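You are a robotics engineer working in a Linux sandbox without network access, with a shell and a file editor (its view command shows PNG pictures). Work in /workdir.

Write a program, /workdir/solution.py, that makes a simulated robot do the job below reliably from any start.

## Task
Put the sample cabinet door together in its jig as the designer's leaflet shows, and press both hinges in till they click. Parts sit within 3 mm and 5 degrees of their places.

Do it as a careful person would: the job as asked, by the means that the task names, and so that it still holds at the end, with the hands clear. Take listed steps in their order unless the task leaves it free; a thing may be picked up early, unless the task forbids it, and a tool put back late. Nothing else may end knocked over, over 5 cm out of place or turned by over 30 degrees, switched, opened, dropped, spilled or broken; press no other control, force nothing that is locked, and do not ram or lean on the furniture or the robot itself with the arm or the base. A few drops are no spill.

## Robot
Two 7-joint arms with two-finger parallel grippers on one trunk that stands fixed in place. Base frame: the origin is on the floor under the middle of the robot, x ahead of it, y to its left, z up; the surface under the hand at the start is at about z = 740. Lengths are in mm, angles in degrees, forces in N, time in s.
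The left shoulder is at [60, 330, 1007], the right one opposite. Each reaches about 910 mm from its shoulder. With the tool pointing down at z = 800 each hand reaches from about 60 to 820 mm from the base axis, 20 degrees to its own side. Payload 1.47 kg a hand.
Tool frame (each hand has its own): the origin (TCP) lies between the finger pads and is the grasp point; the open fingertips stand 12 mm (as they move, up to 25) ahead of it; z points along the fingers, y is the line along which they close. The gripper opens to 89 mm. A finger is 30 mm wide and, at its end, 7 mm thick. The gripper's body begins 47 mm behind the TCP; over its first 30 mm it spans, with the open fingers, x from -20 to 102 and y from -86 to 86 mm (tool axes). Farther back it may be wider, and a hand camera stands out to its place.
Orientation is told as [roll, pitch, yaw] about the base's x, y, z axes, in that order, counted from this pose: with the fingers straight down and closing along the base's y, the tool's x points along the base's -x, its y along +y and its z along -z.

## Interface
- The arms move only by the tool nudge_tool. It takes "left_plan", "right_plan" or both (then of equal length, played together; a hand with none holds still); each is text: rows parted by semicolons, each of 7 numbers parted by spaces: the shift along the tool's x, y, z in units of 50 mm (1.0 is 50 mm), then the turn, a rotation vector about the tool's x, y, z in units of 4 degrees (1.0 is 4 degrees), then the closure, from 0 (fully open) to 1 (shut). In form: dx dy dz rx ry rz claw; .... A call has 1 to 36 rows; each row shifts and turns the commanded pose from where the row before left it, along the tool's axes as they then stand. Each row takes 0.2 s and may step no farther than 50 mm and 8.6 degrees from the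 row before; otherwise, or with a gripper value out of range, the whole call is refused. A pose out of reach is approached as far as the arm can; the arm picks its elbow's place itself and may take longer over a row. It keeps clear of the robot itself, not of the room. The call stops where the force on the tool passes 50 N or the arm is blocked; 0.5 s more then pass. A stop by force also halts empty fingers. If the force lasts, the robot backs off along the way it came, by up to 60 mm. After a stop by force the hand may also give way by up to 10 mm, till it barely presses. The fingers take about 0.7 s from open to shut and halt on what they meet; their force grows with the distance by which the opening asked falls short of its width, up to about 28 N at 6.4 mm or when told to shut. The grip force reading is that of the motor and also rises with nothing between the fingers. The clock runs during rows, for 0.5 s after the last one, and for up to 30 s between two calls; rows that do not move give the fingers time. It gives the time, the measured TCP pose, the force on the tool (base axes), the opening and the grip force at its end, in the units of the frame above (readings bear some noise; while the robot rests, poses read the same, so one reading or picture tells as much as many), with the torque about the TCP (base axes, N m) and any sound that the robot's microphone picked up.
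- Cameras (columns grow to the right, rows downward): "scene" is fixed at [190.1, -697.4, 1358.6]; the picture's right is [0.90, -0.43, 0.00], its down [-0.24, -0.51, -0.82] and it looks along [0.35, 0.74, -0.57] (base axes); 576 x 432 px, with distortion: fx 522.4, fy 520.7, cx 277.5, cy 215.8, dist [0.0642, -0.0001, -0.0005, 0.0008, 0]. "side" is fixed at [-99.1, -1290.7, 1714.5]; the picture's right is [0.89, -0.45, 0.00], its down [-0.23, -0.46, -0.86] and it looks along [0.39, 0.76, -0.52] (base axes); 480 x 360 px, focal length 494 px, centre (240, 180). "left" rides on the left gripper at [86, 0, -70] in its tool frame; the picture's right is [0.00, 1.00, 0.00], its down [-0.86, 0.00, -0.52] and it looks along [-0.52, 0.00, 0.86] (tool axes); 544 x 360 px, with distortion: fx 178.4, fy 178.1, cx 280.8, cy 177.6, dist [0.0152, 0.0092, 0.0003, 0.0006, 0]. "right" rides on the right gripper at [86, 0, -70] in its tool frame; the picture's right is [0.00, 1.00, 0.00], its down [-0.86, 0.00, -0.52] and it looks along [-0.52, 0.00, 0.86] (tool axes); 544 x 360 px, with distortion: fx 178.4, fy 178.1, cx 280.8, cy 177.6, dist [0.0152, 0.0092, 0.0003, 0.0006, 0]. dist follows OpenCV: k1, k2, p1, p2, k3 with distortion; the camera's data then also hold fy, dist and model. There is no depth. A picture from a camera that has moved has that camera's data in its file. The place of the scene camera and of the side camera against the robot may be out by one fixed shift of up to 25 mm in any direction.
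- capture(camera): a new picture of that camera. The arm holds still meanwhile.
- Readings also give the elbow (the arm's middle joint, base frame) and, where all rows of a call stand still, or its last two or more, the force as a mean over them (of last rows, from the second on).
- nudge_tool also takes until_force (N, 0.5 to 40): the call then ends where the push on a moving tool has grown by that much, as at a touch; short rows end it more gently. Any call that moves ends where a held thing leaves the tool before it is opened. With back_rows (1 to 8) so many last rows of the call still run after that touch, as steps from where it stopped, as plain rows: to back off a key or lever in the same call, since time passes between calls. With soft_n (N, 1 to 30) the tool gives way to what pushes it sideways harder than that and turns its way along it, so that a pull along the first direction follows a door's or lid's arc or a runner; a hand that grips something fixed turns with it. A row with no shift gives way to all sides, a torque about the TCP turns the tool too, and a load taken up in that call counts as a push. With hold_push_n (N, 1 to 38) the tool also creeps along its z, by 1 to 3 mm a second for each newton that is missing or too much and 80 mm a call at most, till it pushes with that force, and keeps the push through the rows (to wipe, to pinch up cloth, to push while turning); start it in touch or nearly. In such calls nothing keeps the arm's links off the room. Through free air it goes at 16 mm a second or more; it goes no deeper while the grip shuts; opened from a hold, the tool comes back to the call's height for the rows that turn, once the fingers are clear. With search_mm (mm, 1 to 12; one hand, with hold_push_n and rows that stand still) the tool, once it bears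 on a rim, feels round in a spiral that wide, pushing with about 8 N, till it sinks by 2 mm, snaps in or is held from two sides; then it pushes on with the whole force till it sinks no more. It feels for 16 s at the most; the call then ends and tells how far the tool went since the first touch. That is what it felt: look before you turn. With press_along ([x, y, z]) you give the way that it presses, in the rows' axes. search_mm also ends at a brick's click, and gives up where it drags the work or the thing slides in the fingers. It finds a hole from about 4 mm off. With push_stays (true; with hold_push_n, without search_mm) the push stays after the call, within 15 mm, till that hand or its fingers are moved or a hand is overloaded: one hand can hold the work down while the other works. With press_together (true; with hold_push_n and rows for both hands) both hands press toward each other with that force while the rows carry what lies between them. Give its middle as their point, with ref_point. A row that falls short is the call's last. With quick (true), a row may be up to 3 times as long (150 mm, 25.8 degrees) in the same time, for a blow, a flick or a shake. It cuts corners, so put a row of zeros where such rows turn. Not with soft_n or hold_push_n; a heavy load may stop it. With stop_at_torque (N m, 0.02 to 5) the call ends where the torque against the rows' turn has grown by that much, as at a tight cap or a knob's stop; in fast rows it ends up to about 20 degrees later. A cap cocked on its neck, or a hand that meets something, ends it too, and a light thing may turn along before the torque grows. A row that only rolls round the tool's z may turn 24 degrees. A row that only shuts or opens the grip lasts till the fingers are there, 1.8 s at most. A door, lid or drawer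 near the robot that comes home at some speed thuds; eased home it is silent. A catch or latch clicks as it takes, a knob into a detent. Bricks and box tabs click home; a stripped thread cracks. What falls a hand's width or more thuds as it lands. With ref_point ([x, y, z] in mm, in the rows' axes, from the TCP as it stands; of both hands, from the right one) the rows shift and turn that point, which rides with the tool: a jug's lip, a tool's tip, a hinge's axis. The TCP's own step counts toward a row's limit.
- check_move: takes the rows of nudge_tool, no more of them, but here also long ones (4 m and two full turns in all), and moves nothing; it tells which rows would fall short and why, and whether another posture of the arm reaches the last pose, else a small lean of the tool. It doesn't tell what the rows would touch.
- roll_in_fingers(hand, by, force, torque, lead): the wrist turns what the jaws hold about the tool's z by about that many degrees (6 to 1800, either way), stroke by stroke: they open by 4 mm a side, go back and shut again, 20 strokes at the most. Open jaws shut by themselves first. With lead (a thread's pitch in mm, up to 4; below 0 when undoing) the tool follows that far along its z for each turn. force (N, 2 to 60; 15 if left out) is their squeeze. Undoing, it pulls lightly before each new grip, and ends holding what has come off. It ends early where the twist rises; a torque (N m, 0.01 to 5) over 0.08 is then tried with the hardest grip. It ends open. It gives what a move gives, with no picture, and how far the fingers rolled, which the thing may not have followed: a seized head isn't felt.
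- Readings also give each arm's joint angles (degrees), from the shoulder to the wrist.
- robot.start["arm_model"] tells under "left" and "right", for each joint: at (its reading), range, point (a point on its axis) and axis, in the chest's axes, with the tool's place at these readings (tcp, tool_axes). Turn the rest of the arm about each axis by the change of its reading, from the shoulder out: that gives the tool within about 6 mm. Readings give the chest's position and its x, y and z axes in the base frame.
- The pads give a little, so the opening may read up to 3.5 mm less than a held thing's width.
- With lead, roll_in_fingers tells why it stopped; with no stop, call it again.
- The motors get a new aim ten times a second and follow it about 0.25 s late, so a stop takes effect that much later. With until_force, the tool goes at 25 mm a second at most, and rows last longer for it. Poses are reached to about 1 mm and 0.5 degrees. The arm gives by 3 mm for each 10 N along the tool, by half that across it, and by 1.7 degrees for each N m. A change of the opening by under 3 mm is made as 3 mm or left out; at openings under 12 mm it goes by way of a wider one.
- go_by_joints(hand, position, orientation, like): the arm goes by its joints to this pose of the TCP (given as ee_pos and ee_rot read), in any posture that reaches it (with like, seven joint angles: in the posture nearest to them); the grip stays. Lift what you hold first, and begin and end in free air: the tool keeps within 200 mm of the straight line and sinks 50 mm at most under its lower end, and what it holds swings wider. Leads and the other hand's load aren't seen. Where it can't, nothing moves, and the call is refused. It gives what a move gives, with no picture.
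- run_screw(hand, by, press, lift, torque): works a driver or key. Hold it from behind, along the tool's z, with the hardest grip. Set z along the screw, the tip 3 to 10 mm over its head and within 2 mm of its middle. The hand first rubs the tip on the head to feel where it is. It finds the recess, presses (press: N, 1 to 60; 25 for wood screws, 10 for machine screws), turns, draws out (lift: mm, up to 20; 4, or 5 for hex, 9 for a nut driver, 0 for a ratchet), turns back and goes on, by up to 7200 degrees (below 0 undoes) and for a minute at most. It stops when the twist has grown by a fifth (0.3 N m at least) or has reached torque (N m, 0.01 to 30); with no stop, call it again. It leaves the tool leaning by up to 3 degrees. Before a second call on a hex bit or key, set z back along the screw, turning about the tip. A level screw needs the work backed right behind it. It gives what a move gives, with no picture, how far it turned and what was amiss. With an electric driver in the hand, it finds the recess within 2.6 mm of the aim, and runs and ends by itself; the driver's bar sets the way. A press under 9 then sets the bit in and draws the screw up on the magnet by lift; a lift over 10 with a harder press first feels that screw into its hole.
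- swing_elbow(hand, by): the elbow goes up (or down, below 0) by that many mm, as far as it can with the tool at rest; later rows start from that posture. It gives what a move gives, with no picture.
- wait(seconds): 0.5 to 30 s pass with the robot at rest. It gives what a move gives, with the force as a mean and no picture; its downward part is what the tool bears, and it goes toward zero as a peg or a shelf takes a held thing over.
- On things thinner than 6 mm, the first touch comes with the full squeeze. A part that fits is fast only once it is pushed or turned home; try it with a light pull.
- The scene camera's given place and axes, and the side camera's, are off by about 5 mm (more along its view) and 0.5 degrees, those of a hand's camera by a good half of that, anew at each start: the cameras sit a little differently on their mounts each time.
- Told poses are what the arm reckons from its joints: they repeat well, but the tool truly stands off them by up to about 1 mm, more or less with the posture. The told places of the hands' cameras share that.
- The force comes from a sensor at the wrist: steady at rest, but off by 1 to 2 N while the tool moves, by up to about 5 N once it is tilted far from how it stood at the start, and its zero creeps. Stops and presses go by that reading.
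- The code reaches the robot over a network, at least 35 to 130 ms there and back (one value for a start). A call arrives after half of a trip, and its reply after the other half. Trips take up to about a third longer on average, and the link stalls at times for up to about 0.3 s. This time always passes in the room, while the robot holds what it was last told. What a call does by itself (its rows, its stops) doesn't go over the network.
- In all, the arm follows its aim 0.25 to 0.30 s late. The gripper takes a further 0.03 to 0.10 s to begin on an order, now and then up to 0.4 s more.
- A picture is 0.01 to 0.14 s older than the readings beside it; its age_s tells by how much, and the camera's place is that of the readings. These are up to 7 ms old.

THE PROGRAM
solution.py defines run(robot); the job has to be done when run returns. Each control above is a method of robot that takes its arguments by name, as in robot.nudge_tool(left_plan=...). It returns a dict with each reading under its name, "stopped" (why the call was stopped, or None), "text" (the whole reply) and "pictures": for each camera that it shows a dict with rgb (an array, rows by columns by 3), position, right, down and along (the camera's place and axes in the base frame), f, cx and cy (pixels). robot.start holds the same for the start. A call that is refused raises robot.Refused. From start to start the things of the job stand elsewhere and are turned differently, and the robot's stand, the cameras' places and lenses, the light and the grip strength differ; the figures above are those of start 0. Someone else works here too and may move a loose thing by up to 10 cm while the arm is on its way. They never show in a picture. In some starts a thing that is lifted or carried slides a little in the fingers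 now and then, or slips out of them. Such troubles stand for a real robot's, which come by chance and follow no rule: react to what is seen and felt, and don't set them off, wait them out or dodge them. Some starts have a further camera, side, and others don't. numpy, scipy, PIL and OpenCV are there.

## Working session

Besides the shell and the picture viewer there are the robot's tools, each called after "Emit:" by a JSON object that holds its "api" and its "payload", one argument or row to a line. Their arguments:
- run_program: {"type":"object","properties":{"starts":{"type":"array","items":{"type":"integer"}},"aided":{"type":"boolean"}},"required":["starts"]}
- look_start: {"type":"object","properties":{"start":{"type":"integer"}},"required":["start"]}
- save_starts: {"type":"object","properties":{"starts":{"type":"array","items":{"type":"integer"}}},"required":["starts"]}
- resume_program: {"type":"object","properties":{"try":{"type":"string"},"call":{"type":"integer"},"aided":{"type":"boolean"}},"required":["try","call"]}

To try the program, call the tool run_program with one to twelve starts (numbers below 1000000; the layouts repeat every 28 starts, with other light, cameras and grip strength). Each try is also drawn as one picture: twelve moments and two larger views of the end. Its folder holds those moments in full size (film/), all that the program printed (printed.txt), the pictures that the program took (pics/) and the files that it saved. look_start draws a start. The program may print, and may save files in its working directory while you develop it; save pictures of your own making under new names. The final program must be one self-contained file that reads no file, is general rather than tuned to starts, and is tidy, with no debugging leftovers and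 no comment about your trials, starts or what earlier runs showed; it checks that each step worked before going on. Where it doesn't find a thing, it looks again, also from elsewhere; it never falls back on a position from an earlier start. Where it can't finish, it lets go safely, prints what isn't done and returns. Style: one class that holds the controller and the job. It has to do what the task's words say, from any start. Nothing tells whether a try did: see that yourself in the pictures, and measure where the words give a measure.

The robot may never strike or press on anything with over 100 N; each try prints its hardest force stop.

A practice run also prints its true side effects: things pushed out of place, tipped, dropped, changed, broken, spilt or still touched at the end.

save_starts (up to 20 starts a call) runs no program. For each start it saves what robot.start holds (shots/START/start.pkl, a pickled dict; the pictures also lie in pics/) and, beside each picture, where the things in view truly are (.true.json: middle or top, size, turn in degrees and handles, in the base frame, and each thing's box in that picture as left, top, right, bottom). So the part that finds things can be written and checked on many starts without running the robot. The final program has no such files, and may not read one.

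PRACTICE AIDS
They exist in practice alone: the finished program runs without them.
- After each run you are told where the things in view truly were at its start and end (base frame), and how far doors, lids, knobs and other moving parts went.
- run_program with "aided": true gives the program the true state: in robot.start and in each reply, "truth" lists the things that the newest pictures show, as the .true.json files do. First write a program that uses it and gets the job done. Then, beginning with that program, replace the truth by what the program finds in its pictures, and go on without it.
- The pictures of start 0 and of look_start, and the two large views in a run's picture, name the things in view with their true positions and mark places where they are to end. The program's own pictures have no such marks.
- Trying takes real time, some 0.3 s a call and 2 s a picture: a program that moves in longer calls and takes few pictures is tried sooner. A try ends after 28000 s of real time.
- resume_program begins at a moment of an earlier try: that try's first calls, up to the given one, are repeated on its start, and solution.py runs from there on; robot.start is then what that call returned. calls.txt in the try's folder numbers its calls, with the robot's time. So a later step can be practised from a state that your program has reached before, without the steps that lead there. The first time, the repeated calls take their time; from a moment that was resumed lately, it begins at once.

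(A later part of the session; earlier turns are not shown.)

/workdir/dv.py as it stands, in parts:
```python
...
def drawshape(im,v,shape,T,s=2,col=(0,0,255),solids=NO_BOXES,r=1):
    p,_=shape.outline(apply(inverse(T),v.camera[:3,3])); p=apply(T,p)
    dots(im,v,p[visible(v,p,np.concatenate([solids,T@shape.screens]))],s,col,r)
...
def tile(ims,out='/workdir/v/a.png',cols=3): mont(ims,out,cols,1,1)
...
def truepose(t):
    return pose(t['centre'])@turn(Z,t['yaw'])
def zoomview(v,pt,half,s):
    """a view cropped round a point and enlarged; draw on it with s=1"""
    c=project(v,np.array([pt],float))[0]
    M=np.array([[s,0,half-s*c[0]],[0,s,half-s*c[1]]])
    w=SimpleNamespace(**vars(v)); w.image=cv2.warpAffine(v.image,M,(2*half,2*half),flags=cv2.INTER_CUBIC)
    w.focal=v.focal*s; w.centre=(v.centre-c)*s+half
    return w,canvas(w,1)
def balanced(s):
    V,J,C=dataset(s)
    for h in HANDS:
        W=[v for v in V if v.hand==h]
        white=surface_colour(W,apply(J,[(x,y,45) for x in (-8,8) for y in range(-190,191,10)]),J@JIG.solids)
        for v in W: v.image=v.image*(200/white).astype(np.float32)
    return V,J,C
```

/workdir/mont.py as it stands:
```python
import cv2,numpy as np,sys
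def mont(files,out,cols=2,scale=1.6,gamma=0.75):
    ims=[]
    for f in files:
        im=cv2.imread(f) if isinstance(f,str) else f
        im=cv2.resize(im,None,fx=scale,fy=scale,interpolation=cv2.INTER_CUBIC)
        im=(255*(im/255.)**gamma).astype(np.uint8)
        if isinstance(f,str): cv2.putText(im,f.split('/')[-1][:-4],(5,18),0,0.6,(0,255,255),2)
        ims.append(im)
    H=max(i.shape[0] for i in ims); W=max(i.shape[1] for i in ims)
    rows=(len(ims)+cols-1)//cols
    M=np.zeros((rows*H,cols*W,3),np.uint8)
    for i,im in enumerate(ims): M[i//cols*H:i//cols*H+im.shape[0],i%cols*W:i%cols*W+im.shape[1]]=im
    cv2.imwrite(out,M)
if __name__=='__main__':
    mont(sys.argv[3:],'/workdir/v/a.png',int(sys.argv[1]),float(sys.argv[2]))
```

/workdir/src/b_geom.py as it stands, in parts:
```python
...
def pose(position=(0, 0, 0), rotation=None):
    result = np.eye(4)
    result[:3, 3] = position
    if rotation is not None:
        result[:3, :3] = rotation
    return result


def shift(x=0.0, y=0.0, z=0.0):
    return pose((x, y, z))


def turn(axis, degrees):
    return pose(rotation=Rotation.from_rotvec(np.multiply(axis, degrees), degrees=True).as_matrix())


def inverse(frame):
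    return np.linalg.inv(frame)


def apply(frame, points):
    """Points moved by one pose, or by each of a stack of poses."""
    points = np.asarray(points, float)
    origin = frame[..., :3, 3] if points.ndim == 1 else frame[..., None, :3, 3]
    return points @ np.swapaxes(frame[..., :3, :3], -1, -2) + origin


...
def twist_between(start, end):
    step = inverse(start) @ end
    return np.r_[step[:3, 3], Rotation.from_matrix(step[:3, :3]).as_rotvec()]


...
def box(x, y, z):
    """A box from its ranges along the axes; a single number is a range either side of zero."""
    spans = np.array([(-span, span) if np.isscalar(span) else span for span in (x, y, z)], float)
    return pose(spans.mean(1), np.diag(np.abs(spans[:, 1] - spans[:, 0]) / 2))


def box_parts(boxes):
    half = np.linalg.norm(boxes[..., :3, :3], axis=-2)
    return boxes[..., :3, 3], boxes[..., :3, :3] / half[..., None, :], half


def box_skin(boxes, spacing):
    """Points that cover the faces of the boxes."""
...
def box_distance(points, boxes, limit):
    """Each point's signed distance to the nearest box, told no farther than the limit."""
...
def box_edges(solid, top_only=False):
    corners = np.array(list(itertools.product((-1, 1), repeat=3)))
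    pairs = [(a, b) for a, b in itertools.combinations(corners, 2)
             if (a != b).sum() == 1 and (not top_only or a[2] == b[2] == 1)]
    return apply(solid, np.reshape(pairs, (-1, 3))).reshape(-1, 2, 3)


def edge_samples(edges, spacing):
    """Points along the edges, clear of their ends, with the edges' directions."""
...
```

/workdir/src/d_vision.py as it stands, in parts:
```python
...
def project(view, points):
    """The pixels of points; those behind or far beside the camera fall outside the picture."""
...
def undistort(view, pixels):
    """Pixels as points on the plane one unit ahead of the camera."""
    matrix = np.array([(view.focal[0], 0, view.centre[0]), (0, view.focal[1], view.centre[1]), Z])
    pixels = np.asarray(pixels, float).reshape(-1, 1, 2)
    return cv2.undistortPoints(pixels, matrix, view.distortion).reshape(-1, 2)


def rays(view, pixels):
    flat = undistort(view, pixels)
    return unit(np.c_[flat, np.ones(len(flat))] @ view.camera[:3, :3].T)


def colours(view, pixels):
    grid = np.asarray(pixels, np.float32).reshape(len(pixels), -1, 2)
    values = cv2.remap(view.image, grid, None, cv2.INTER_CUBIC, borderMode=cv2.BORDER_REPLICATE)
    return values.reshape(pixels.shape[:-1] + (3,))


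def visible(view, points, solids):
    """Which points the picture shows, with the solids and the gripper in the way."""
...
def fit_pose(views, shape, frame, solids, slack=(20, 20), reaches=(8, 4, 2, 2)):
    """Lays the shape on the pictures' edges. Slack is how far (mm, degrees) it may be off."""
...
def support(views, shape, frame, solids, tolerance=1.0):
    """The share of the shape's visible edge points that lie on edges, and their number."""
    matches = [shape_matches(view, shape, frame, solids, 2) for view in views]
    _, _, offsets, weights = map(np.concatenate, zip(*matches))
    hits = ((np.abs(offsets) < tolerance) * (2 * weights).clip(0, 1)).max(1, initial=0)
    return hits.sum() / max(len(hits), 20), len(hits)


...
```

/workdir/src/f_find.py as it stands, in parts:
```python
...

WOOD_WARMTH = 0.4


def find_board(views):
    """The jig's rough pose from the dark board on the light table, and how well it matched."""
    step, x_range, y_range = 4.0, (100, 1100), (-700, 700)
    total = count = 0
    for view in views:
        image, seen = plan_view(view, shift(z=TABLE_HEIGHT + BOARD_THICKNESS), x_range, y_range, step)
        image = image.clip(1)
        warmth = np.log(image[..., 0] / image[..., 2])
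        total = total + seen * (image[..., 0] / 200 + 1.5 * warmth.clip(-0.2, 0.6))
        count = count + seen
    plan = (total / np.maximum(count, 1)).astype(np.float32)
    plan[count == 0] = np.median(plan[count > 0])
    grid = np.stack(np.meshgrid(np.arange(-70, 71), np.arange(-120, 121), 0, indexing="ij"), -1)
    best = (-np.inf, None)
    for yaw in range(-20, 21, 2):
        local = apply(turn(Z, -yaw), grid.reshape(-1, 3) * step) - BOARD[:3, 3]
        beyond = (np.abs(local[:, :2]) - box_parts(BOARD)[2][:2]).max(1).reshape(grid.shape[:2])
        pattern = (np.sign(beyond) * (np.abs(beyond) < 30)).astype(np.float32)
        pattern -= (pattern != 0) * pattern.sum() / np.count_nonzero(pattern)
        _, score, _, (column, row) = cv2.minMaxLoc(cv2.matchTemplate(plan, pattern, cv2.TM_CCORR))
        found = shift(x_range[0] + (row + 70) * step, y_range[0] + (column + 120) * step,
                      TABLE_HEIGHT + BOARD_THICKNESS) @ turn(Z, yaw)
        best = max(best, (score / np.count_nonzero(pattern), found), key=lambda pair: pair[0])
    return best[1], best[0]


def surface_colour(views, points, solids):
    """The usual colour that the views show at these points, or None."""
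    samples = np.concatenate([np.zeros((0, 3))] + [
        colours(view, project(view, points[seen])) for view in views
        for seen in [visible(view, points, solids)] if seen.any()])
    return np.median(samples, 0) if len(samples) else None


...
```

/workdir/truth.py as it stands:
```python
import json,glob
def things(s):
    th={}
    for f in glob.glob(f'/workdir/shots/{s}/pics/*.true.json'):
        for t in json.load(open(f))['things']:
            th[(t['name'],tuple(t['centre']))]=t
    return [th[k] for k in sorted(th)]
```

View /workdir/v/a.png

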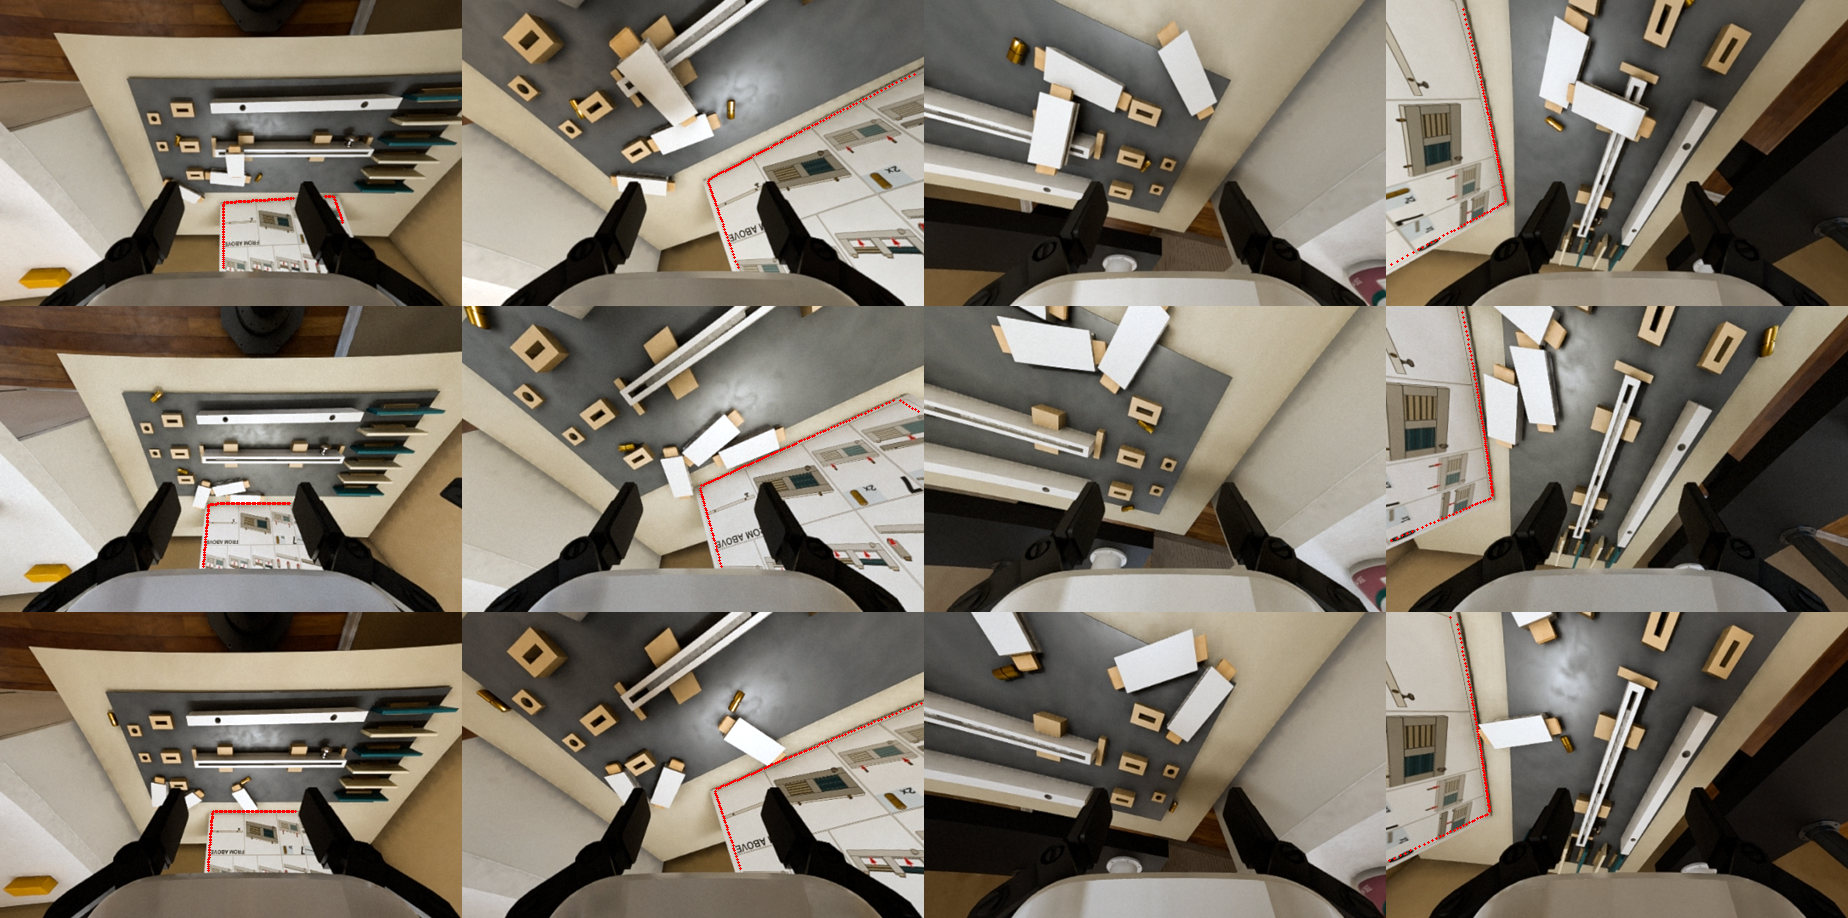

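```bash
cd /workdir && cat > src/e_shapes.py <<'EOF'


# -------------------------------------------------------------------------------------- the kit

def make_shape(solids, edges, spacing, **details):
    """A thing's boxes, the main one first, and the points on its edges that pictures show."""
    samples = edge_samples(np.concatenate(edges), spacing)
    return SimpleNamespace(**{"solids": np.array(solids), "screens": np.array(solids),
                              "outline": lambda eye: samples, **details})


def ring(radius, corners=16):
    angles = np.linspace(0, 2 * np.pi, corners + 1)
    points = radius / np.cos(np.pi / corners) * np.c_[np.cos(angles), np.sin(angles), 0 * angles]
    return np.stack([points[:-1], points[1:]], 1)


NO_BOXES = np.zeros((0, 4, 4))
TABLE_HEIGHT, BOARD_THICKNESS, STILE_HEIGHT = 740.0, 9.0, 45.0
BOARD = box((-170, 190), 390, (-BOARD_THICKNESS, 0))
JIG_BLOCKS = np.array(
    [shift(x, y) @ box(14.5, 20, (0, 24)) for x in (-25.5, 25.5) for y in (-120, 80)]
    + [shift(0, y) @ box(30, 5.5, (0, 16)) for y in (-206.5, 206.5)]
    + [shift(x, -272) @ box(16, 25, (0, 20)) for x in (-105, -5, 95)]
    + [shift(x, -352) @ box(14, 14, (0, 8)) for x in (-80, 0)])
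RACK_PLACES = np.array([shift(x, 310, 20) for x in range(-130, 141, 54)])
RACKS = np.array([place @ box((4.4 * side, 13 * side), 40, (-20, -8))
                  for place in RACK_PLACES for side in (-1, 1)])
KNOB = box((-41, -11), (135, 165), (7, 37))
KNOB_STILE_BODY = box(11, 200, (0, STILE_HEIGHT))
KNOB_STILE = make_shape([KNOB_STILE_BODY], [
    box_edges(KNOB_STILE_BODY, True), box_edges(box(4.5, 191.5, (0, STILE_HEIGHT)), True)], 5)
JIG = make_shape([KNOB_STILE_BODY, KNOB, *JIG_BLOCKS], [
    box_edges(solid, True) for solid in (KNOB_STILE_BODY, BOARD, *JIG_BLOCKS)], 6)
ROOM = np.array([
    BOARD, box((-247, 450), 500, (-700, -BOARD_THICKNESS)), box(1500, (505, 700), 1500),
    box((455, 700), 1500, 1500), box((-135, 700), (-1200, -508), (-700, 170)),
    box((-40, 700), (-1200, -570), (170, 300))])
TRUNK = np.array([box((-200, 175), 460, (600, 742)), box((-120, -10), 50, (742, 1800))])
LEAFLET_SHEET = turn(Y, 31) @ box((0, 4), 210, (0, 310))
LEAFLET = make_shape([LEAFLET_SHEET, box((100, 190), 210, (0, 160))], [
    apply(LEAFLET_SHEET, [(-1, -1, 1), (-1, -1, -1), (-1, -1, -1), (-1, 1, -1), (-1, 1, -1),
                          (-1, 1, 1)]).reshape(-1, 2, 3)], 8, screens=NO_BOXES)

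# A part's own frame is the jig's frame moved to the part's middle, as the part sits in the door.
RAIL_PITCH, RAIL_LENGTH, TENON_LENGTH, GROOVE_DEPTH = 177.5, 107.0, 18.0, 7.0
RAIL_BODY = box(11, 22.5, RAIL_LENGTH / 2)
TENONS = np.array([shift(z=end * 62.5) @ box(4, 13.5, TENON_LENGTH / 2) for end in (-1, 1)])
TENON_EDGES = np.array(
    [((x, y, end * 55), (x, y, end * 69)) for x in (-4, 4) for y in (-13.5, 13.5) for end in (-1, 1)]
    + [((x, -11, end * 71.5), (x, 11, end * 71.5)) for x in (-1.5, 1.5) for end in (-1, 1)])
RAIL = make_shape([RAIL_BODY, *TENONS], [box_edges(RAIL_BODY), TENON_EDGES], 5, name="rail",
                  screens=np.array([RAIL_BODY, *(TENONS @ box(1, 1, 0.72))]))
SLAT_BODY = box(4, 73, 20)
SLAT = make_shape([SLAT_BODY], [box_edges(SLAT_BODY)], 4, name="slat")
STILE_BODY = box(11, 200, STILE_HEIGHT / 2)
HOLE_PLACES = np.array([(0, y, STILE_HEIGHT / 2) for y in (-130, 130)])
HOLES = make_shape([STILE_BODY], [ring(7.2) + place for place in HOLE_PLACES], 3)
STILE = make_shape([STILE_BODY], [box_edges(STILE_BODY)], 6, name="hinge stile")
HINGE_RADIUS, HINGE_LENGTH = 7.0, 32.0


def hinge_outline(eye):
    """The rim of the barrel as seen from the eye: its two sides and the arcs at its ends."""
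    facing = np.arctan2(eye[1], eye[0])
    side = np.arccos(HINGE_RADIUS / max(np.hypot(*eye[:2]), HINGE_RADIUS))
    points, tangents = [], []
    for angle in (facing - side, facing + side):
        for z in np.arange(-13, 14, 2.0):
            points.append((HINGE_RADIUS * np.cos(angle), HINGE_RADIUS * np.sin(angle), z))
            tangents.append(Z)
    for z in (-15.0, 15.0):
        away = np.pi * (np.sign(z) * eye[2] > 15)
        for angle in facing + away + np.linspace(-1, 1, 7):
            points.append((HINGE_RADIUS * np.cos(angle), HINGE_RADIUS * np.sin(angle), z))
            tangents.append((-np.sin(angle), np.cos(angle), 0))
    return np.array(points), np.array(tangents)


HINGE = SimpleNamespace(name="hinge", screens=NO_BOXES, outline=hinge_outline,
                        solids=box(HINGE_RADIUS, HINGE_RADIUS, HINGE_LENGTH / 2)[None])
EOF
python3 - <<'EOF'
s=open('/workdir/src/f_find.py').read()
a=s.index('def surface_colour')
s=s[:a].replace("WOOD_WARMTH = 0.4\n\n\n","")+'''def find_leaflet(views, jig):
    """The leaflet's pose, from its cool paper against the warm table beyond the jig."""
    sheet = [(-1, y, z) for y in np.linspace(-0.95, 0.95, 12) for z in (-0.93,)] + [
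        (-1, y, z) for y in (-0.95, 0.95) for z in np.linspace(-0.9, -0.4, 5)]
    sheet = apply(LEAFLET_SHEET, sheet)
    beside = np.r_[sheet[:12] * (0, 1, 0) - 10 * X, sheet[12:] * (1, 1.11, 1)]
    frames = np.array([jig @ shift(x, y, -BOARD_THICKNESS) @ turn(Z, yaw) for x in range(200, 360, 8)
                       for y in range(-200, 201, 10) for yaw in range(-12, 13, 3)])
    total = np.zeros(len(frames))
    for view in nearest_views(views, apply(jig, (250, 0, 0)), 6):
        points = apply(frames, np.r_[sheet, beside])
        pixels = project(view, points).round().astype(int).clip(0, np.array(view.image.shape[1::-1]) - 1)
        white = (cv2.medianBlur(whiteness(view.image), 5) / 200).clip(0.45, 0.8)
        seen = visible(view, points.reshape(-1, 3), NO_BOXES).reshape(len(frames), 2, -1).all(1)
        values = white[pixels[..., 1], pixels[..., 0]].reshape(len(frames), 2, -1)
        total += (seen * (values[:, 0] - values[:, 1])).sum(1)
    return fit_pose(views, LEAFLET, frames[total.argmax()], NO_BOXES,
                    ((8, 8, 0.1), (0.1, 0.1, 2)), (5, 3, 2))


def nearest_views(views, point, count):
    seeing = [view for view in views if visible(view, point[None], NO_BOXES)[0]] or views[:1]
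    return sorted(seeing, key=lambda view: np.linalg.norm(view.camera[:3, 3] - point))[:count]


def on_table(jig, point):
    x, y, z = apply(inverse(jig), point)
    return -270 < x < 400 and abs(y) < 520 and -25 < z < 230


def colour_samples(views, points, solids):
    """The colours of these points in all the views that show them."""
    return np.concatenate([np.zeros((0, 3))] + [
        colours(view, project(view, points[seen])) for view in views
        for seen in [visible(view, points, solids)] if seen.any()])


def usual(values):
    return np.median(values, 0) if len(values) else np.zeros(values.shape[1:])


def warmth(colour):
    """Zero for white and grey, one for wood, far more for brass, below zero for teal."""
    colour = colour.clip(0) + 8
    return 2.5 * np.log(colour[..., 0] / colour[..., 2])


def whiteness(colour):
    return colour[..., 2] - 1.5 * (colour[..., 0] - colour[..., 2]).clip(0)


def brassiness(colour):
    """Between zero and one; brass is yellower than wood, even where that lies in shade."""
    red, green, blue = np.moveaxis(colour.clip(0), -1, 0)
    return ((green - blue - 0.3 * (red - green)) / (green + 25) * 5 - 0.9).clip(0, 1)


def cross_2d(first, second):
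    return first[..., 0] * second[..., 1] - first[..., 1] * second[..., 0]


def enclosing_quad(hull):
    """Drops the sides of a convex polygon that matter least until four are left."""
    points = cv2.approxPolyDP(hull, 0.8, True)[:, 0].astype(float)
    while len(points) > 4:
        sides = np.roll(points, -1, 0) - points
        before, after = np.roll(sides, 1, 0), np.roll(sides, -1, 0)
        bend = cross_2d(before, after)
        stretch = cross_2d(sides, after) / np.where(bend > 1e-6, bend, np.nan)
        drop = np.argmin(np.nan_to_num(stretch * cross_2d(before, sides), nan=np.inf))
        points[drop] += np.nan_to_num(stretch[drop]) * before[drop]
        points = np.delete(points, (drop + 1) % len(points), 0)
    return points.astype(np.float32) if len(points) == 4 else None


def quads(view, shape):
    """The corners, undistorted, of the four-sided patches that have the shape's colour."""
    image = cv2.GaussianBlur(view.image, (0, 0), 0.6)
    if shape is SLAT:
        layers = [image[..., 1], 70 + 2.5 * (image[..., 1] - image[..., 0])]
    else:
        layers = [whiteness(image), cv2.morphologyEx(whiteness(image), cv2.MORPH_CLOSE, np.ones((9, 9)))]
    for layer, level in itertools.product(layers, range(90, 215, 10)):
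        mask = cv2.morphologyEx((layer > level).astype(np.uint8), cv2.MORPH_OPEN, np.ones((3, 3)))
        for contour in cv2.findContours(mask, cv2.RETR_LIST, cv2.CHAIN_APPROX_NONE)[0]:
            if 200 < cv2.contourArea(contour) < 30000:
                outline = (undistort(view, contour) * view.focal[0]).astype(np.float32)
                corners = enclosing_quad(cv2.convexHull(outline)[:, 0])
                if corners is not None and cv2.contourArea(outline) > 0.85 * cv2.contourArea(corners):
                    yield corners / view.focal[0]


def box_guesses(view, shape):
    """Poses of the shape that would show one of its long faces as one of the patches."""
    half = box_parts(shape.solids[0])[2]
    thin, wide, long = np.argsort(half)
    for corners, (across, deep), start in itertools.product(
            quads(view, shape), ((wide, thin), (thin, wide)), (0, 1)):
        face = np.array([(-1, -1, 0), (1, -1, 0), (1, 1, 0), (-1, 1, 0)]) * half[[across, long, deep]]
        axes = np.eye(3)[[across, long]]
        _, turns, shifts, errors = cv2.solvePnPGeneric(
            face, np.roll(corners, start, 0), np.eye(3), None, flags=cv2.SOLVEPNP_IPPE)
        for rotation, position, error in zip(turns, shifts, errors):
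            if error[0] * view.focal[0] < 1.5:
                found = pose(position[:, 0], cv2.Rodrigues(rotation)[0])
                behind = np.sign(found[:3, 2] @ found[:3, 3]) * half[deep]
                found = (view.camera @ found @ shift(z=behind)
                         @ pose(rotation=np.r_[axes, [np.cross(*axes)]]))
                yield found
                yield levelled(found, long)


def levelled(frame, axis):
    """The pose rolled about one of its axes until the next one lies level or upright."""
    first, second = frame[2, (axis + 1) % 3], frame[2, (axis + 2) % 3]
    return frame @ turn(np.eye(3)[axis], (np.degrees(np.arctan2(second, first)) + 45) % 90 - 45)


def hinge_guesses(view, jig):
    """Poses of a hinge, lying or standing at likely heights, behind each brass patch."""
    mask = cv2.morphologyEx((cv2.GaussianBlur(brassiness(view.image), (0, 0), 0.8) > 0.35)
                            .astype(np.uint8), cv2.MORPH_CLOSE, np.ones((5, 5)))
    count, labels, stats, _ = cv2.connectedComponentsWithStats(mask)
    for label in range(1, count):
        if not 25 < stats[label, cv2.CC_STAT_AREA] < 6000:
            continue
        sights, eye = rays(view, np.argwhere(labels == label)[:, ::-1]), view.camera[:3, 3]
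        for height in (-2, 7, 16, 27, 52):
            spots = eye + sights * ((jig[2, 3] + height - eye[2]) / sights[:, 2:].clip(max=-0.05))
            if np.ptp(spots, axis=0).max() < 70:
                x, y = np.linalg.eigh(np.cov(spots[:, :2].T))[1][:, 1]
                for yaw in np.degrees(np.arctan2(y, x)) + np.array([0, -35, 35]):
                    yield pose(spots.mean(0)) @ turn(Z, yaw) @ turn(Y, 90)
                yield pose(spots.mean(0))


def same_place(shape, first, second, distance, angle):
    """Whether two poses of a part agree, half turns about its axes aside."""
    likeness = np.abs((first[:3, :3] * second[:3, :3]).sum(0))[2 if shape is HINGE else 0:]
    return (np.linalg.norm(first[:3, 3] - second[:3, 3]) < distance
            and likeness.min() > np.cos(np.radians(angle)))


def body_colour(views, shape, frame, solids):
    points = box_skin(shape.solids[:1], 12)
    half = box_parts(shape.solids[0])[2]
    points = points[(np.abs(points) > half - 0.1).sum(1) == 1]
    return colour_samples(views, apply(frame, points), np.concatenate([solids, frame @ shape.screens]))


def colour_match(views, shape, frame, solids):
    """Between zero and one: how well the colours at this pose suit the part."""
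    if shape is HINGE:
        core = apply(frame, [(x, y, z) for x, y in ((4, 0), (-4, 0), (0, 4), (0, -4))
                             for z in (-11, -5, 5, 11)])
        brass = brassiness(colour_samples(views, core, solids))
        return min(1, 2.2 * brass.sum() / max(len(brass), 8))
    body = body_colour(views, shape, frame, solids)
    if len(body) < 6:
        return 0.0
    tint, bright = usual(warmth(body)), np.percentile(body[:, 1], 85)
    if shape is SLAT:
        return float(tint < -0.5 or (tint > 0.15 and bright > 110))
    if shape is STILE:
        return float(abs(tint) < 0.6 and bright > 130)
    tenons = colour_samples(views, apply(frame, list(itertools.product((-4, 4), (-7, 7), (-64, 64)))),
                            np.concatenate([solids, frame @ shape.screens]))
    return np.clip(2.5 * (usual(warmth(tenons)) - tint), 0, 1) * (abs(tint) < 0.8)


def likelihood(views, shape, frame, solids):
    """How well edges and colours bear out a part at this pose; about 0.8 for a true one."""
    return support(views, shape, frame, solids)[0] * colour_match(views, shape, frame, solids)


def find_parts(views, shape, jig, solids, expected=()):
    """The poses, the surest first, at which the views show such parts clear of the solids."""
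    core = box_skin(shape.solids[:1] @ box(0.5, 0.6, 0.6), 10)
    guesses, fits, found = list(expected), [], []
    for view in views:
        for guess in hinge_guesses(view, jig) if shape is HINGE else box_guesses(view, shape):
            if (on_table(jig, guess[:3, 3]) and box_distance(guess[None, :3, 3], solids, 1)[0] > 0
                    and not any(same_place(shape, guess, other, 6, 10) for other in guesses)):
                guesses.append(guess)
    for guess in guesses:
        near = nearest_views(views, guess[:3, 3], 6)
        if shape is HINGE and colour_match(near, shape, guess, solids) < 0.5:
            continue
        frame = fit_pose(near, shape, guess, solids, (15, 15), (7, 4))
        if support(near, shape, frame, solids, 1.5)[0] > 0.35:
            frame = fit_pose(near, shape, frame, solids, (10, 10), (3, 2, 2))
            if not any(same_place(shape, frame, other, 1.5, 2) for _, other in fits):
                fits.append((likelihood(views, shape, frame, solids), frame))
    for _, frame in sorted(fits, key=lambda fit: -fit[0]):
        others = np.concatenate([solids] + [other @ shape.solids for other in found])
        if (box_distance(apply(frame, core), others, 5).min() > 0
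                and likelihood(views, shape, frame, others) > LIKELY):
            found.append(fit_pose(views, shape, frame, others, (3, 3), (2, 2)))
    return found
'''
s=s.replace("def find_board","LIKELY = 0.5\n\n\ndef find_board",1)
open('/workdir/src/f_find.py','w').write(s)
EOF
sed -i 's/white=surface_colour(W,\(.*\),J@JIG.solids)/white=usual(colour_samples(W,\1,J@JIG.solids))/' dv.py
cat > t1.py <<'EOF'
exec(open('dv.py').read())
import sys
LEAF={0:(943,3,-89),1:(947,93,-91),2:(939,51,-90),3:(951,8,-91),4:(854,36,-90),5:(892,93,-90),6:(904,46,-91),7:(888,30,-85),8:(948,66,-89),9:(844,-45,-89),10:(853,-33,-89),11:(943,-57,-91)}
for s in map(int,sys.argv[1:]):
    V,J,C=balanced(s); so=J@np.concatenate([JIG.solids,RACKS,[BOARD]]); t0=time.time()
    L=find_leaflet(V,J); print(s,'leaf',(L[:2,3]-LEAF.get(s,(0,0))[:2]).round(),round(np.degrees(np.arctan2(L[1,0],L[0,0]))-90-LEAF.get(s,(0,0,0))[2]),'%.0fs'%(time.time()-t0),end='')
    for shape,name,exp in ((STILE,'hinge stile',()),(SLAT,'slat',J@RACK_PLACES),(RAIL,'rail',()),(HINGE,'barrel',())):
        t0=time.time(); R=find_parts(V,shape,J,so,exp); T=[t for t in things(s) if name in t['name']]
        print(' |',name[:4],'%.0fs'%(time.time()-t0),len(R),end=' ')
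        o=['%.2f/%.1f'%(likelihood(V,shape,r,so),min(np.linalg.norm(r[:3,3]-t['centre']) for t in T)) for r in R]
        print(*(o if shape is not SLAT else o[-2:]),end='')
        so=np.concatenate([so]+[r@shape.solids for r in R])
    print()
EOF
(python3 t1.py 0 1 2 3 4 5 > v/o1 2>&1 & python3 t1.py 6 7 8 9 10 11 > v/o2 2>&1; wait); cat v/o1 v/o2
```

```text
0 leaf [-83.  -5.] -1 2s | hing 3s 1 0.98/0.8 | slat 8s 9 0.52/334.2 0.51/310.2 | rail 19s 4 0.83/0.4 0.76/1.1 0.72/0.9 0.51/206.2 | barr 10s 2 0.67/1.8 0.61/0.8
1 leaf [-87.   5.] 1 1s | hing 3s 3 0.98/2.0 0.64/328.1 0.63/391.1 | slat 7s 6 0.53/380.8 0.52/31.4 | rail 14s 3 0.88/1.7 0.84/1.4 0.86/1.8 | barr 4s 1 0.74/0.7
2 leaf [-83.  -2.] 0 1s | hing 3s 4 0.98/0.8 0.65/438.3 0.57/386.3 0.54/462.3 | slat 8s 6 0.00/266.7 0.51/168.4 | rail 17s 3 0.90/0.3 0.84/0.6 0.81/1.1 | barr 3s 1 0.54/3.4
3 leaf [-83.   3.] -1 1s | hing 3s 2 0.97/1.0 0.62/499.6 | slat 8s 1 0.72/0.9 | rail 22s 3 0.84/0.6 0.86/0.6 0.83/0.7 | barr 5s 2 0.81/0.6 0.68/1.6
4 leaf [-81.   6.] 0 1s | hing 4s 6 0.98/0.7 0.70/433.4 0.69/405.2 0.60/360.2 0.60/500.7 0.49/349.6 | slat 10s 7 0.55/180.2 0.52/462.9 | rail 20s 3 0.87/0.4 0.85/0.4 0.82/0.4 | barr 19s 2 0.90/0.8 0.76/0.9
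5 leaf [-90.   1.] 2 1s | hing 3s 3 0.98/0.5 0.67/376.7 0.55/555.7 | slat 10s 11 0.51/296.6 0.91/1.7 | rail 19s 3 0.89/0.2 0.86/0.6 0.79/0.5 | barr 5s 2 0.71/0.8 0.65/2.8
6 leaf [-82.   9.] 0 2s | hing 3s 1 0.98/1.4 | slat 8s 3 0.80/276.1 0.51/31.7 | rail 19s 3 0.83/1.6 0.79/1.8 0.77/1.5 | barr 13s 2 0.90/0.5 0.70/1.7
7 leaf [-83.  -8.] 0 2s | hing 3s 1 0.97/0.5 | slat 9s 3 0.78/1.4 0.69/448.2 | rail 15s 3 0.84/0.4 0.78/0.6 0.71/0.7 | barr 10s 1 0.78/0.4
8 leaf [-85.  -2.] -2 2s | hing 3s 3 0.98/1.0 0.61/422.4 0.53/340.7 | slat 8s 3 0.73/1.5 0.64/311.7 | rail 19s 3 0.84/0.5 0.80/0.5 0.70/0.8 | barr 7s 2 0.71/1.3 0.63/5.4
9 leaf [-82.  -7.] 0 2s | hing 4s 4 0.98/1.0 0.61/396.3 0.50/425.5 0.41/431.4 | slat 11s 6 0.55/436.2 0.51/264.1 | rail 22s 4 0.79/0.6 0.76/0.7 0.74/0.8 0.00/68.3 | barr 9s 2 0.67/1.7 0.57/3.5
10 leaf [-88.   0.] 2 2s | hing 3s 2 0.96/1.1 0.52/399.8 | slat 9s 8 0.53/30.5 0.56/429.2 | rail 18s 3 0.81/1.0 0.80/1.0 0.73/0.3 | barr 7s 3 0.78/2.2 0.60/420.8 0.52/2.4
11 leaf [-82.  -5.] 0 1s | hing 4s 2 0.98/1.0 0.50/366.9 | slat 12s 7 0.51/540.2 0.00/510.1 | rail 23s 3 0.88/1.0 0.86/1.3 0.84/1.0 | barr 5s 2 0.79/0.9 0.69/1.2
```

```bash
cd /workdir && python3 - <<'EOF'
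s=open('/workdir/src/f_find.py').read()
a=s.index('def find_parts')
s=s[:a]+'''def ranked_guesses(views, shape, jig):
    """Likely poses of such parts, those that were guessed most often first."""
    guesses, votes = [], []
    for view in views:
        for guess in hinge_guesses(view, jig) if shape is HINGE else box_guesses(view, shape):
            if on_table(jig, guess[:3, 3]):
                alike = np.flatnonzero(same_place(shape, np.reshape(guesses, (-1, 4, 4)), guess, 6, 10))
                if len(alike):
                    votes[alike[0]] += 1
                else:
                    guesses.append(guess)
                    votes.append(1)
    if shape is HINGE:
        votes = [colour_match(views, shape, guess, NO_BOXES) for guess in guesses]
    return [guesses[index] for index in np.argsort(np.negative(votes), kind="stable")[:150]]


def find_parts(views, shape, count, jig, solids, expected=()):
    """Up to so many poses at which the views show such parts, clear of the solids."""
    core = box_skin(shape.solids[:1] @ box(0.5, 0.6, 0.6), 10)
    found, doubtful = [], []

    def others():
        return np.concatenate([solids] + [other @ shape.solids for other in found])

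    def free(frame):
        return len(found) < count and box_distance(apply(frame, core), others(), 5).min() > 0

    def weigh(guess, reaches):
        near = nearest_views(views, guess[:3, 3], 6)
        frame = fit_pose(near, shape, guess, others(), (12, 12), reaches)
        frame = fit_pose(near, shape, frame, others(), (5, 5), (2, 2))
        score = likelihood(views, shape, frame, others()) if free(frame) else 0
        if score > SURE:
            found.append(frame)
        elif score > LIKELY:
            doubtful.append((score, frame))

    for guess in expected:
        weigh(guess, (3,))
    for guess in ranked_guesses(views, shape, jig) if len(found) < count else ():
        if free(guess):
            weigh(guess, (4, 3) if shape in (SLAT, HINGE) else (7, 4, 3))
    for _, frame in sorted(doubtful, key=lambda fit: -fit[0]):
        if free(frame):
            found.append(frame)
    return found
'''
s=s.replace("LIKELY = 0.5","LIKELY, SURE = 0.55, 0.72")
s=s.replace('''    likeness = np.abs((first[:3, :3] * second[:3, :3]).sum(0))[2 if shape is HINGE else 0:]
    return (np.linalg.norm(first[:3, 3] - second[:3, 3]) < distance
            and likeness.min() > np.cos(np.radians(angle)))''','''    likeness = np.abs((first * second)[..., :3, 2 if shape is HINGE else 0:3].sum(-2)).min(-1)
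    return ((np.linalg.norm((first - second)[..., :3, 3], axis=-1) < distance)
            & (likeness > np.cos(np.radians(angle))))''')
s=s.replace("if shape in (SLAT, HINGE)","if shape is SLAT or shape is HINGE")
open('/workdir/src/f_find.py','w').write(s)
EOF
cat > t1.py <<'EOF'
exec(open('dv.py').read())
import sys
for s in map(int,sys.argv[1:]):
    V,J,C=balanced(s); t0=time.time()
    L=find_leaflet(V,J); print(s,end='')
    so=np.concatenate([J@np.concatenate([JIG.solids,RACKS,ROOM[:2]]),L@LEAFLET.solids])
    for shape,n,name,exp in ((STILE,1,'hinge stile',()),(SLAT,6,'slat',J@RACK_PLACES),(RAIL,3,'rail',()),(HINGE,2,'barrel',())):
        t0=time.time(); R=find_parts(V,shape,n,J,so,exp); T=[t for t in things(s) if name in t['name']]
        print(' |',name[:4],'%.0fs'%(time.time()-t0),len(R),end=' ')
        o=['%.2f/%.1f'%(likelihood(V,shape,r,so),min(np.linalg.norm(r[:3,3]-t['centre']) for t in T)) for r in R]
        print(*(o if shape is not SLAT else sorted(o)[:2]),end='')
        so=np.concatenate([so]+[r@shape.solids for r in R])
    print()
EOF
(python3 t1.py 0 1 2 3 4 5 > v/o1 2>&1 & python3 t1.py 6 7 8 9 10 11 > v/o2 2>&1; wait); cat v/o1 v/o2
```

```text
0 | hing 1s 1 0.97/1.1 | slat 3s 2 0.74/0.4 0.90/309.4 | rail 2s 3 0.82/0.4 0.75/1.2 0.72/0.9 | barr 5s 2 0.63/2.6 0.58/1.3
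1 | hing 1s 1 0.98/1.8 | slat 3s 3 0.76/244.7 0.78/0.8 | rail 2s 3 0.84/1.4 0.87/2.0 0.73/0.9 | barr 3s 1 0.75/0.7
2 | hing 1s 1 0.98/0.6 | slat 3s 1 0.79/0.8 | rail 2s 3 0.90/0.5 0.84/0.8 0.81/1.1 | barr 3s 1 0.70/2.7
3 | hing 1s 1 0.98/1.1 | slat 4s 1 0.68/1.2 | rail 3s 3 0.84/0.6 0.83/1.0 0.83/0.6 | barr 4s 2 0.80/1.0 0.70/2.4
4 | hing 1s 1 0.98/0.8 | slat 4s 3 0.64/265.6 0.74/2.4 | rail 2s 3 0.87/0.5 0.86/0.5 0.83/0.5 | barr 5s 2 0.90/0.9 0.77/0.3
5 | hing 1s 1 0.98/0.3 | slat 4s 3 0.65/291.0 0.76/0.7 | rail 2s 3 0.81/0.8 0.89/0.2 0.86/0.7 | barr 3s 2 0.71/0.9 0.65/2.9
6 | hing 1s 1 0.98/1.5 | slat 3s 1 0.75/276.9 | rail 2s 3 0.79/1.8 0.83/1.7 0.74/1.1 | barr 5s 2 0.91/0.6 0.69/1.6
7 | hing 1s 1 0.97/0.5 | slat 4s 3 0.68/0.8 0.77/1.4 | rail 4s 2 0.79/0.7 0.71/0.7 | barr 4s 2 0.78/0.3 0.60/1.6
8 | hing 1s 1 0.98/0.9 | slat 3s 3 0.56/288.8 0.66/2.4 | rail 4s 3 0.86/0.5 0.79/0.5 0.69/0.9 | barr 4s 2 0.72/1.3 0.62/5.8
9 | hing 1s 1 0.98/1.3 | slat 4s 1 0.73/1.0 | rail 2s 3 0.76/0.8 0.76/1.0 0.79/0.6 | barr 4s 2 0.68/1.6 0.61/3.0
10 | hing 1s 1 0.97/1.1 | slat 3s 2 0.69/427.2 0.72/0.5 | rail 2s 3 0.74/0.4 0.82/0.9 0.80/1.0 | barr 4s 1 0.77/2.2
11 | hing 2s 1 0.98/0.9 | slat 4s 3 0.59/530.8 0.61/387.7 | rail 2s 3 0.84/1.4 0.88/1.1 0.83/1.1 | barr 3s 2 0.81/1.1 0.70/1.2
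```

```bash
cd /workdir && cat > t2.py <<'EOF'
exec(open('dv.py').read())
for s in (2,6):
    V,J,C=balanced(s); so=J@np.concatenate([JIG.solids,RACKS,ROOM[:2]])
    P=J@RACK_PLACES
    for i,p in enumerate(P):
        o=np.concatenate([so]+[q@SLAT.solids for j,q in enumerate(P) if j!=i])
        f=fit_pose(nearest_views(V,p[:3,3],6),SLAT,p,so,(12,12),(3,2,2)); tw=twist_between(p,f)
        b=body_colour(V,SLAT,p,so)
        print(i,np.round(support(V,SLAT,p,so),2),np.round(support(V,SLAT,p,o),2),np.round(support(V,SLAT,f,so),2),tw[:3],np.degrees(tw[3:]),usual(warmth(b)).round(2),np.percentile(b[:,1],85).round())
ims=[]
for v in (V[0],V[2],V[3],V[4],V[5]):
    w,im=zoomview(v,P[2][:3,3],200,2.2)
    for p in P: drawshape(im,w,SLAT,p,1,solids=so)
    ims.append(im)
tile(ims,cols=3)
EOF
python3 t2.py
```

```text
0 [  0.74 695.  ] [  0.74 695.  ] [  0.77 591.  ] [-0.16 -0.32 -0.5 ] [0.06 0.75 0.05] -1.0 49.0
1 [  0.88 771.  ] [  0.88 771.  ] [  0.91 651.  ] [-0.12 -0.5  -1.25] [-0.04  1.15 -0.06] 1.11 108.0
2 [  0.77 739.  ] [  0.77 739.  ] [  0.82 645.  ] [ 0.17 -0.38 -0.78] [0.06 0.9  0.12] -0.38 74.0
3 [  0.9 774. ] [  0.9 774. ] [  0.91 651.  ] [ 0.17 -0.57 -0.49] [ 0.1   0.37 -0.05] 1.08 98.0
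4 [  0.89 556.  ] [  0.89 556.  ] [  0.92 485.  ] [ 0.08 -0.32 -0.52] [ 0.27 -0.28  0.11] 1.35 69.0
5 [  0.65 383.  ] [  0.64 367.  ] [  0.68 471.  ] [-5.43 -1.61  1.31] [-0.14 12.36 -0.83] -1.43 23.0
0 [  0.66 692.  ] [  0.66 692.  ] [  0.7 584. ] [-0.04 -0.23 -0.73] [-0.33  0.46 -0.01] -0.31 52.0
1 [  0.83 750.  ] [  0.83 750.  ] [  0.89 625.  ] [-0.04 -0.47 -0.7 ] [ 0.16  1.33 -0.21] 1.32 109.0
2 [  0.76 726.  ] [  0.76 726.  ] [  0.83 631.  ] [ 0.11 -0.28 -0.94] [-0.27  1.12 -0.03] -0.01 71.0
3 [  0.85 763.  ] [  0.85 763.  ] [  0.89 644.  ] [ 0.23 -0.41 -0.63] [ 0.04  0.34 -0.12] 1.34 105.0
4 [  0.87 550.  ] [  0.87 550.  ] [  0.87 562.  ] [ 0.16 -0.45  0.28] [ 0.25 -0.29 -0.02] 1.69 73.0
5 [  0.69 428.  ] [  0.69 428.  ] [  0.67 432.  ] [-2.54 -1.32  0.26] [ 0.29  5.98 -0.15] -0.67 27.0
```

View /workdir/v/a.png

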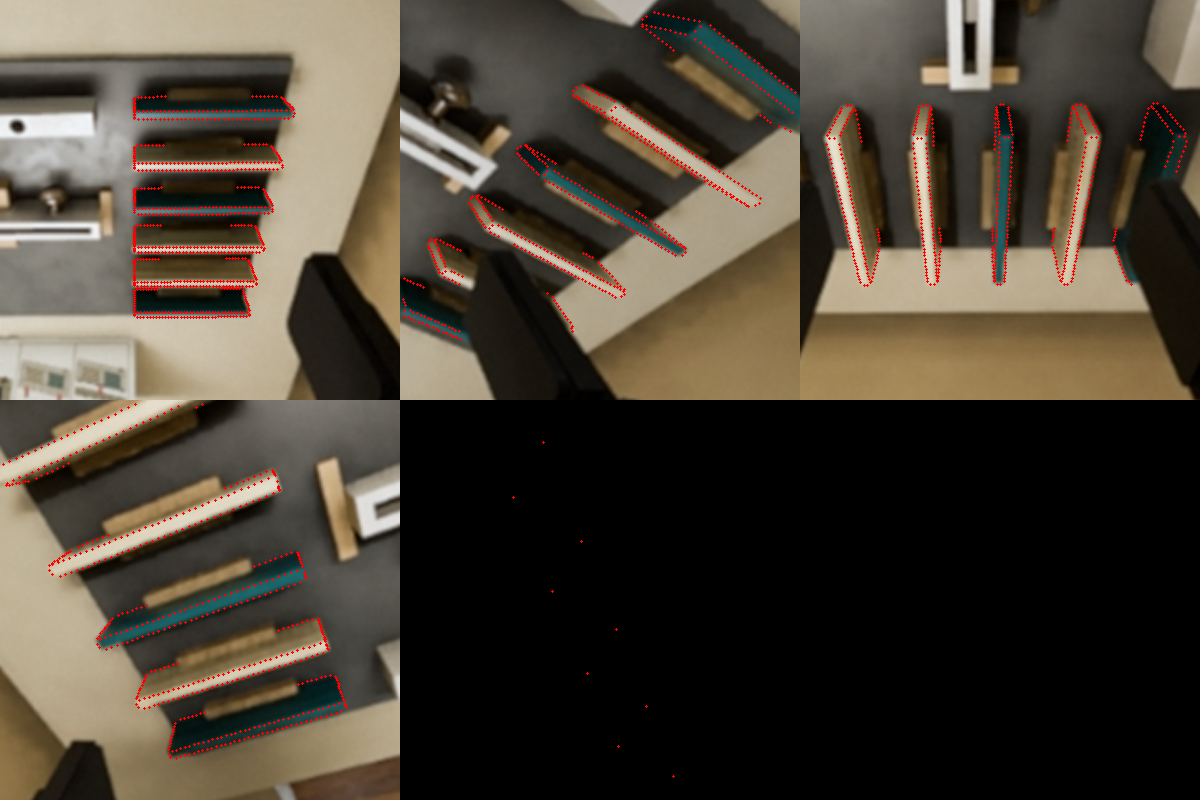

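```bash
cd /workdir && python3 - <<'EOF'
s=open('/workdir/src/f_find.py').read()
a=s.index('def body_colour'); b=s.index('def colour_match')
s=s[:a]+'''def body_colour(views, shape, frame, solids):
    """Colour samples from the part's uppermost face."""
    up = np.abs(frame[2, :3]).argmax()
    grid = np.array(list(itertools.product((-0.8, -0.4, 0.4, 0.8), repeat=2)))
    points = apply(frame @ shape.solids[0], np.insert(grid, up, np.sign(frame[2, up]), axis=1))
    return colour_samples(views, points, np.concatenate([solids, frame @ shape.screens]))


'''+s[b:]
s=s.replace('''    tint, bright = usual(warmth(body)), np.percentile(body[:, 1], 85)
    if shape is SLAT:
        return float(tint < -0.5 or (tint > 0.15 and bright > 110))''','''    tint, bright = usual(warmth(body)), usual(body[:, 1])
    if shape is SLAT:
        return float(tint < TEAL or (tint > 0.1 and bright > 120))''')
s=s.replace("LIKELY, SURE = 0.55, 0.72","LIKELY, SURE = 0.55, 0.72\nTEAL = -0.5")
s=s.replace('''    def free(frame):
        return len(found) < count and box_distance(apply(frame, core), others(), 5).min() > 0
''','''    def free(frame, sunk=0):
        return len(found) < count and box_distance(apply(frame, core), others(), 5).min() > -sunk
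''').replace("        if free(guess):","        if free(guess, 8):")
s=s.replace("frame = fit_pose(near, shape, guess, others(), (12, 12), reaches)","frame = fit_pose(near, shape, guess, others(), slack, reaches)")
s=s.replace("def weigh(guess, reaches):","def weigh(guess, slack, reaches):").replace("weigh(guess, (3,))","weigh(guess, (1, 0.5), (2,))").replace("weigh(guess, (4, 3) if","weigh(guess, (12, 12), (4, 3) if")
s=s.replace("frame, others(), (5, 5), (2, 2))","frame, others(), np.divide(slack, 2), (2, 2))")
open('/workdir/src/f_find.py','w').write(s)
EOF
(python3 t1.py 0 1 2 3 4 5 > v/o1 2>&1 & python3 t1.py 6 7 8 9 10 11 > v/o2 2>&1; wait); cat v/o1 v/o2 | cut -d'|' -f1,3,4
cat > t2.py <<'EOF'
exec(open('dv.py').read())
ims=[]
for s,k in ((8,1),(9,0),(10,0),(2,1)):
    V,J,C=balanced(s); so=J@np.concatenate([JIG.solids,RACKS,ROOM[:2]])
    t=[t for t in things(s) if 'barrel' in t['name']][k]; c=np.array(t['centre'])
    P=truepose(t)@turn(X,90)
    for v in nearest_views(V,c,4):
        w,im=zoomview(v,c,100,4.5); drawshape(im,w,HINGE,P,1,solids=so,r=0); ims.append(im)
        ims.append(cv2.cvtColor((brassiness(w.image)*255).astype(np.uint8),cv2.COLOR_GRAY2BGR))
tile(ims,cols=8)
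EOF
python3 t2.py
```

```text
0 | slat 4s 6 0.71/1.3 0.74/0.6 | rail 2s 3 0.83/0.4 0.75/1.2 0.72/0.9 
1 | slat 0s 6 0.79/0.9 0.81/0.7 | rail 2s 3 0.84/1.4 0.88/1.4 0.73/0.9 
2 | slat 0s 6 0.73/1.2 0.79/1.0 | rail 2s 3 0.90/0.5 0.84/0.8 0.81/1.1 
3 | slat 4s 6 0.68/1.1 0.69/1.1 | rail 2s 3 0.83/0.6 0.84/0.6 0.83/1.0 
4 | slat 0s 6 0.74/1.4 0.79/0.4 | rail 2s 3 0.87/0.5 0.86/0.5 0.83/0.5 
5 | slat 0s 6 0.76/0.6 0.81/1.7 | rail 2s 3 0.81/0.8 0.89/0.2 0.86/0.7 
6 | slat 4s 6 0.72/0.4 0.73/0.2 | rail 2s 3 0.79/1.8 0.83/1.7 0.74/1.1 
7 | slat 4s 6 0.69/0.3 0.78/1.4 | rail 2s 3 0.78/0.7 0.84/0.5 0.72/0.7 
8 | slat 0s 6 0.75/1.0 0.76/1.0 | rail 5s 3 0.86/0.5 0.79/0.5 0.69/0.9 
9 | slat 0s 6 0.73/0.5 0.77/1.0 | rail 2s 3 0.76/0.8 0.76/1.0 0.79/0.6 
10 | slat 4s 6 0.69/1.2 0.69/1.2 | rail 2s 3 0.74/0.4 0.82/0.9 0.80/1.0 
11 | slat 0s 6 0.72/0.4 0.83/0.2 | rail 2s 3 0.84/1.4 0.88/1.1 0.83/1.1 
```

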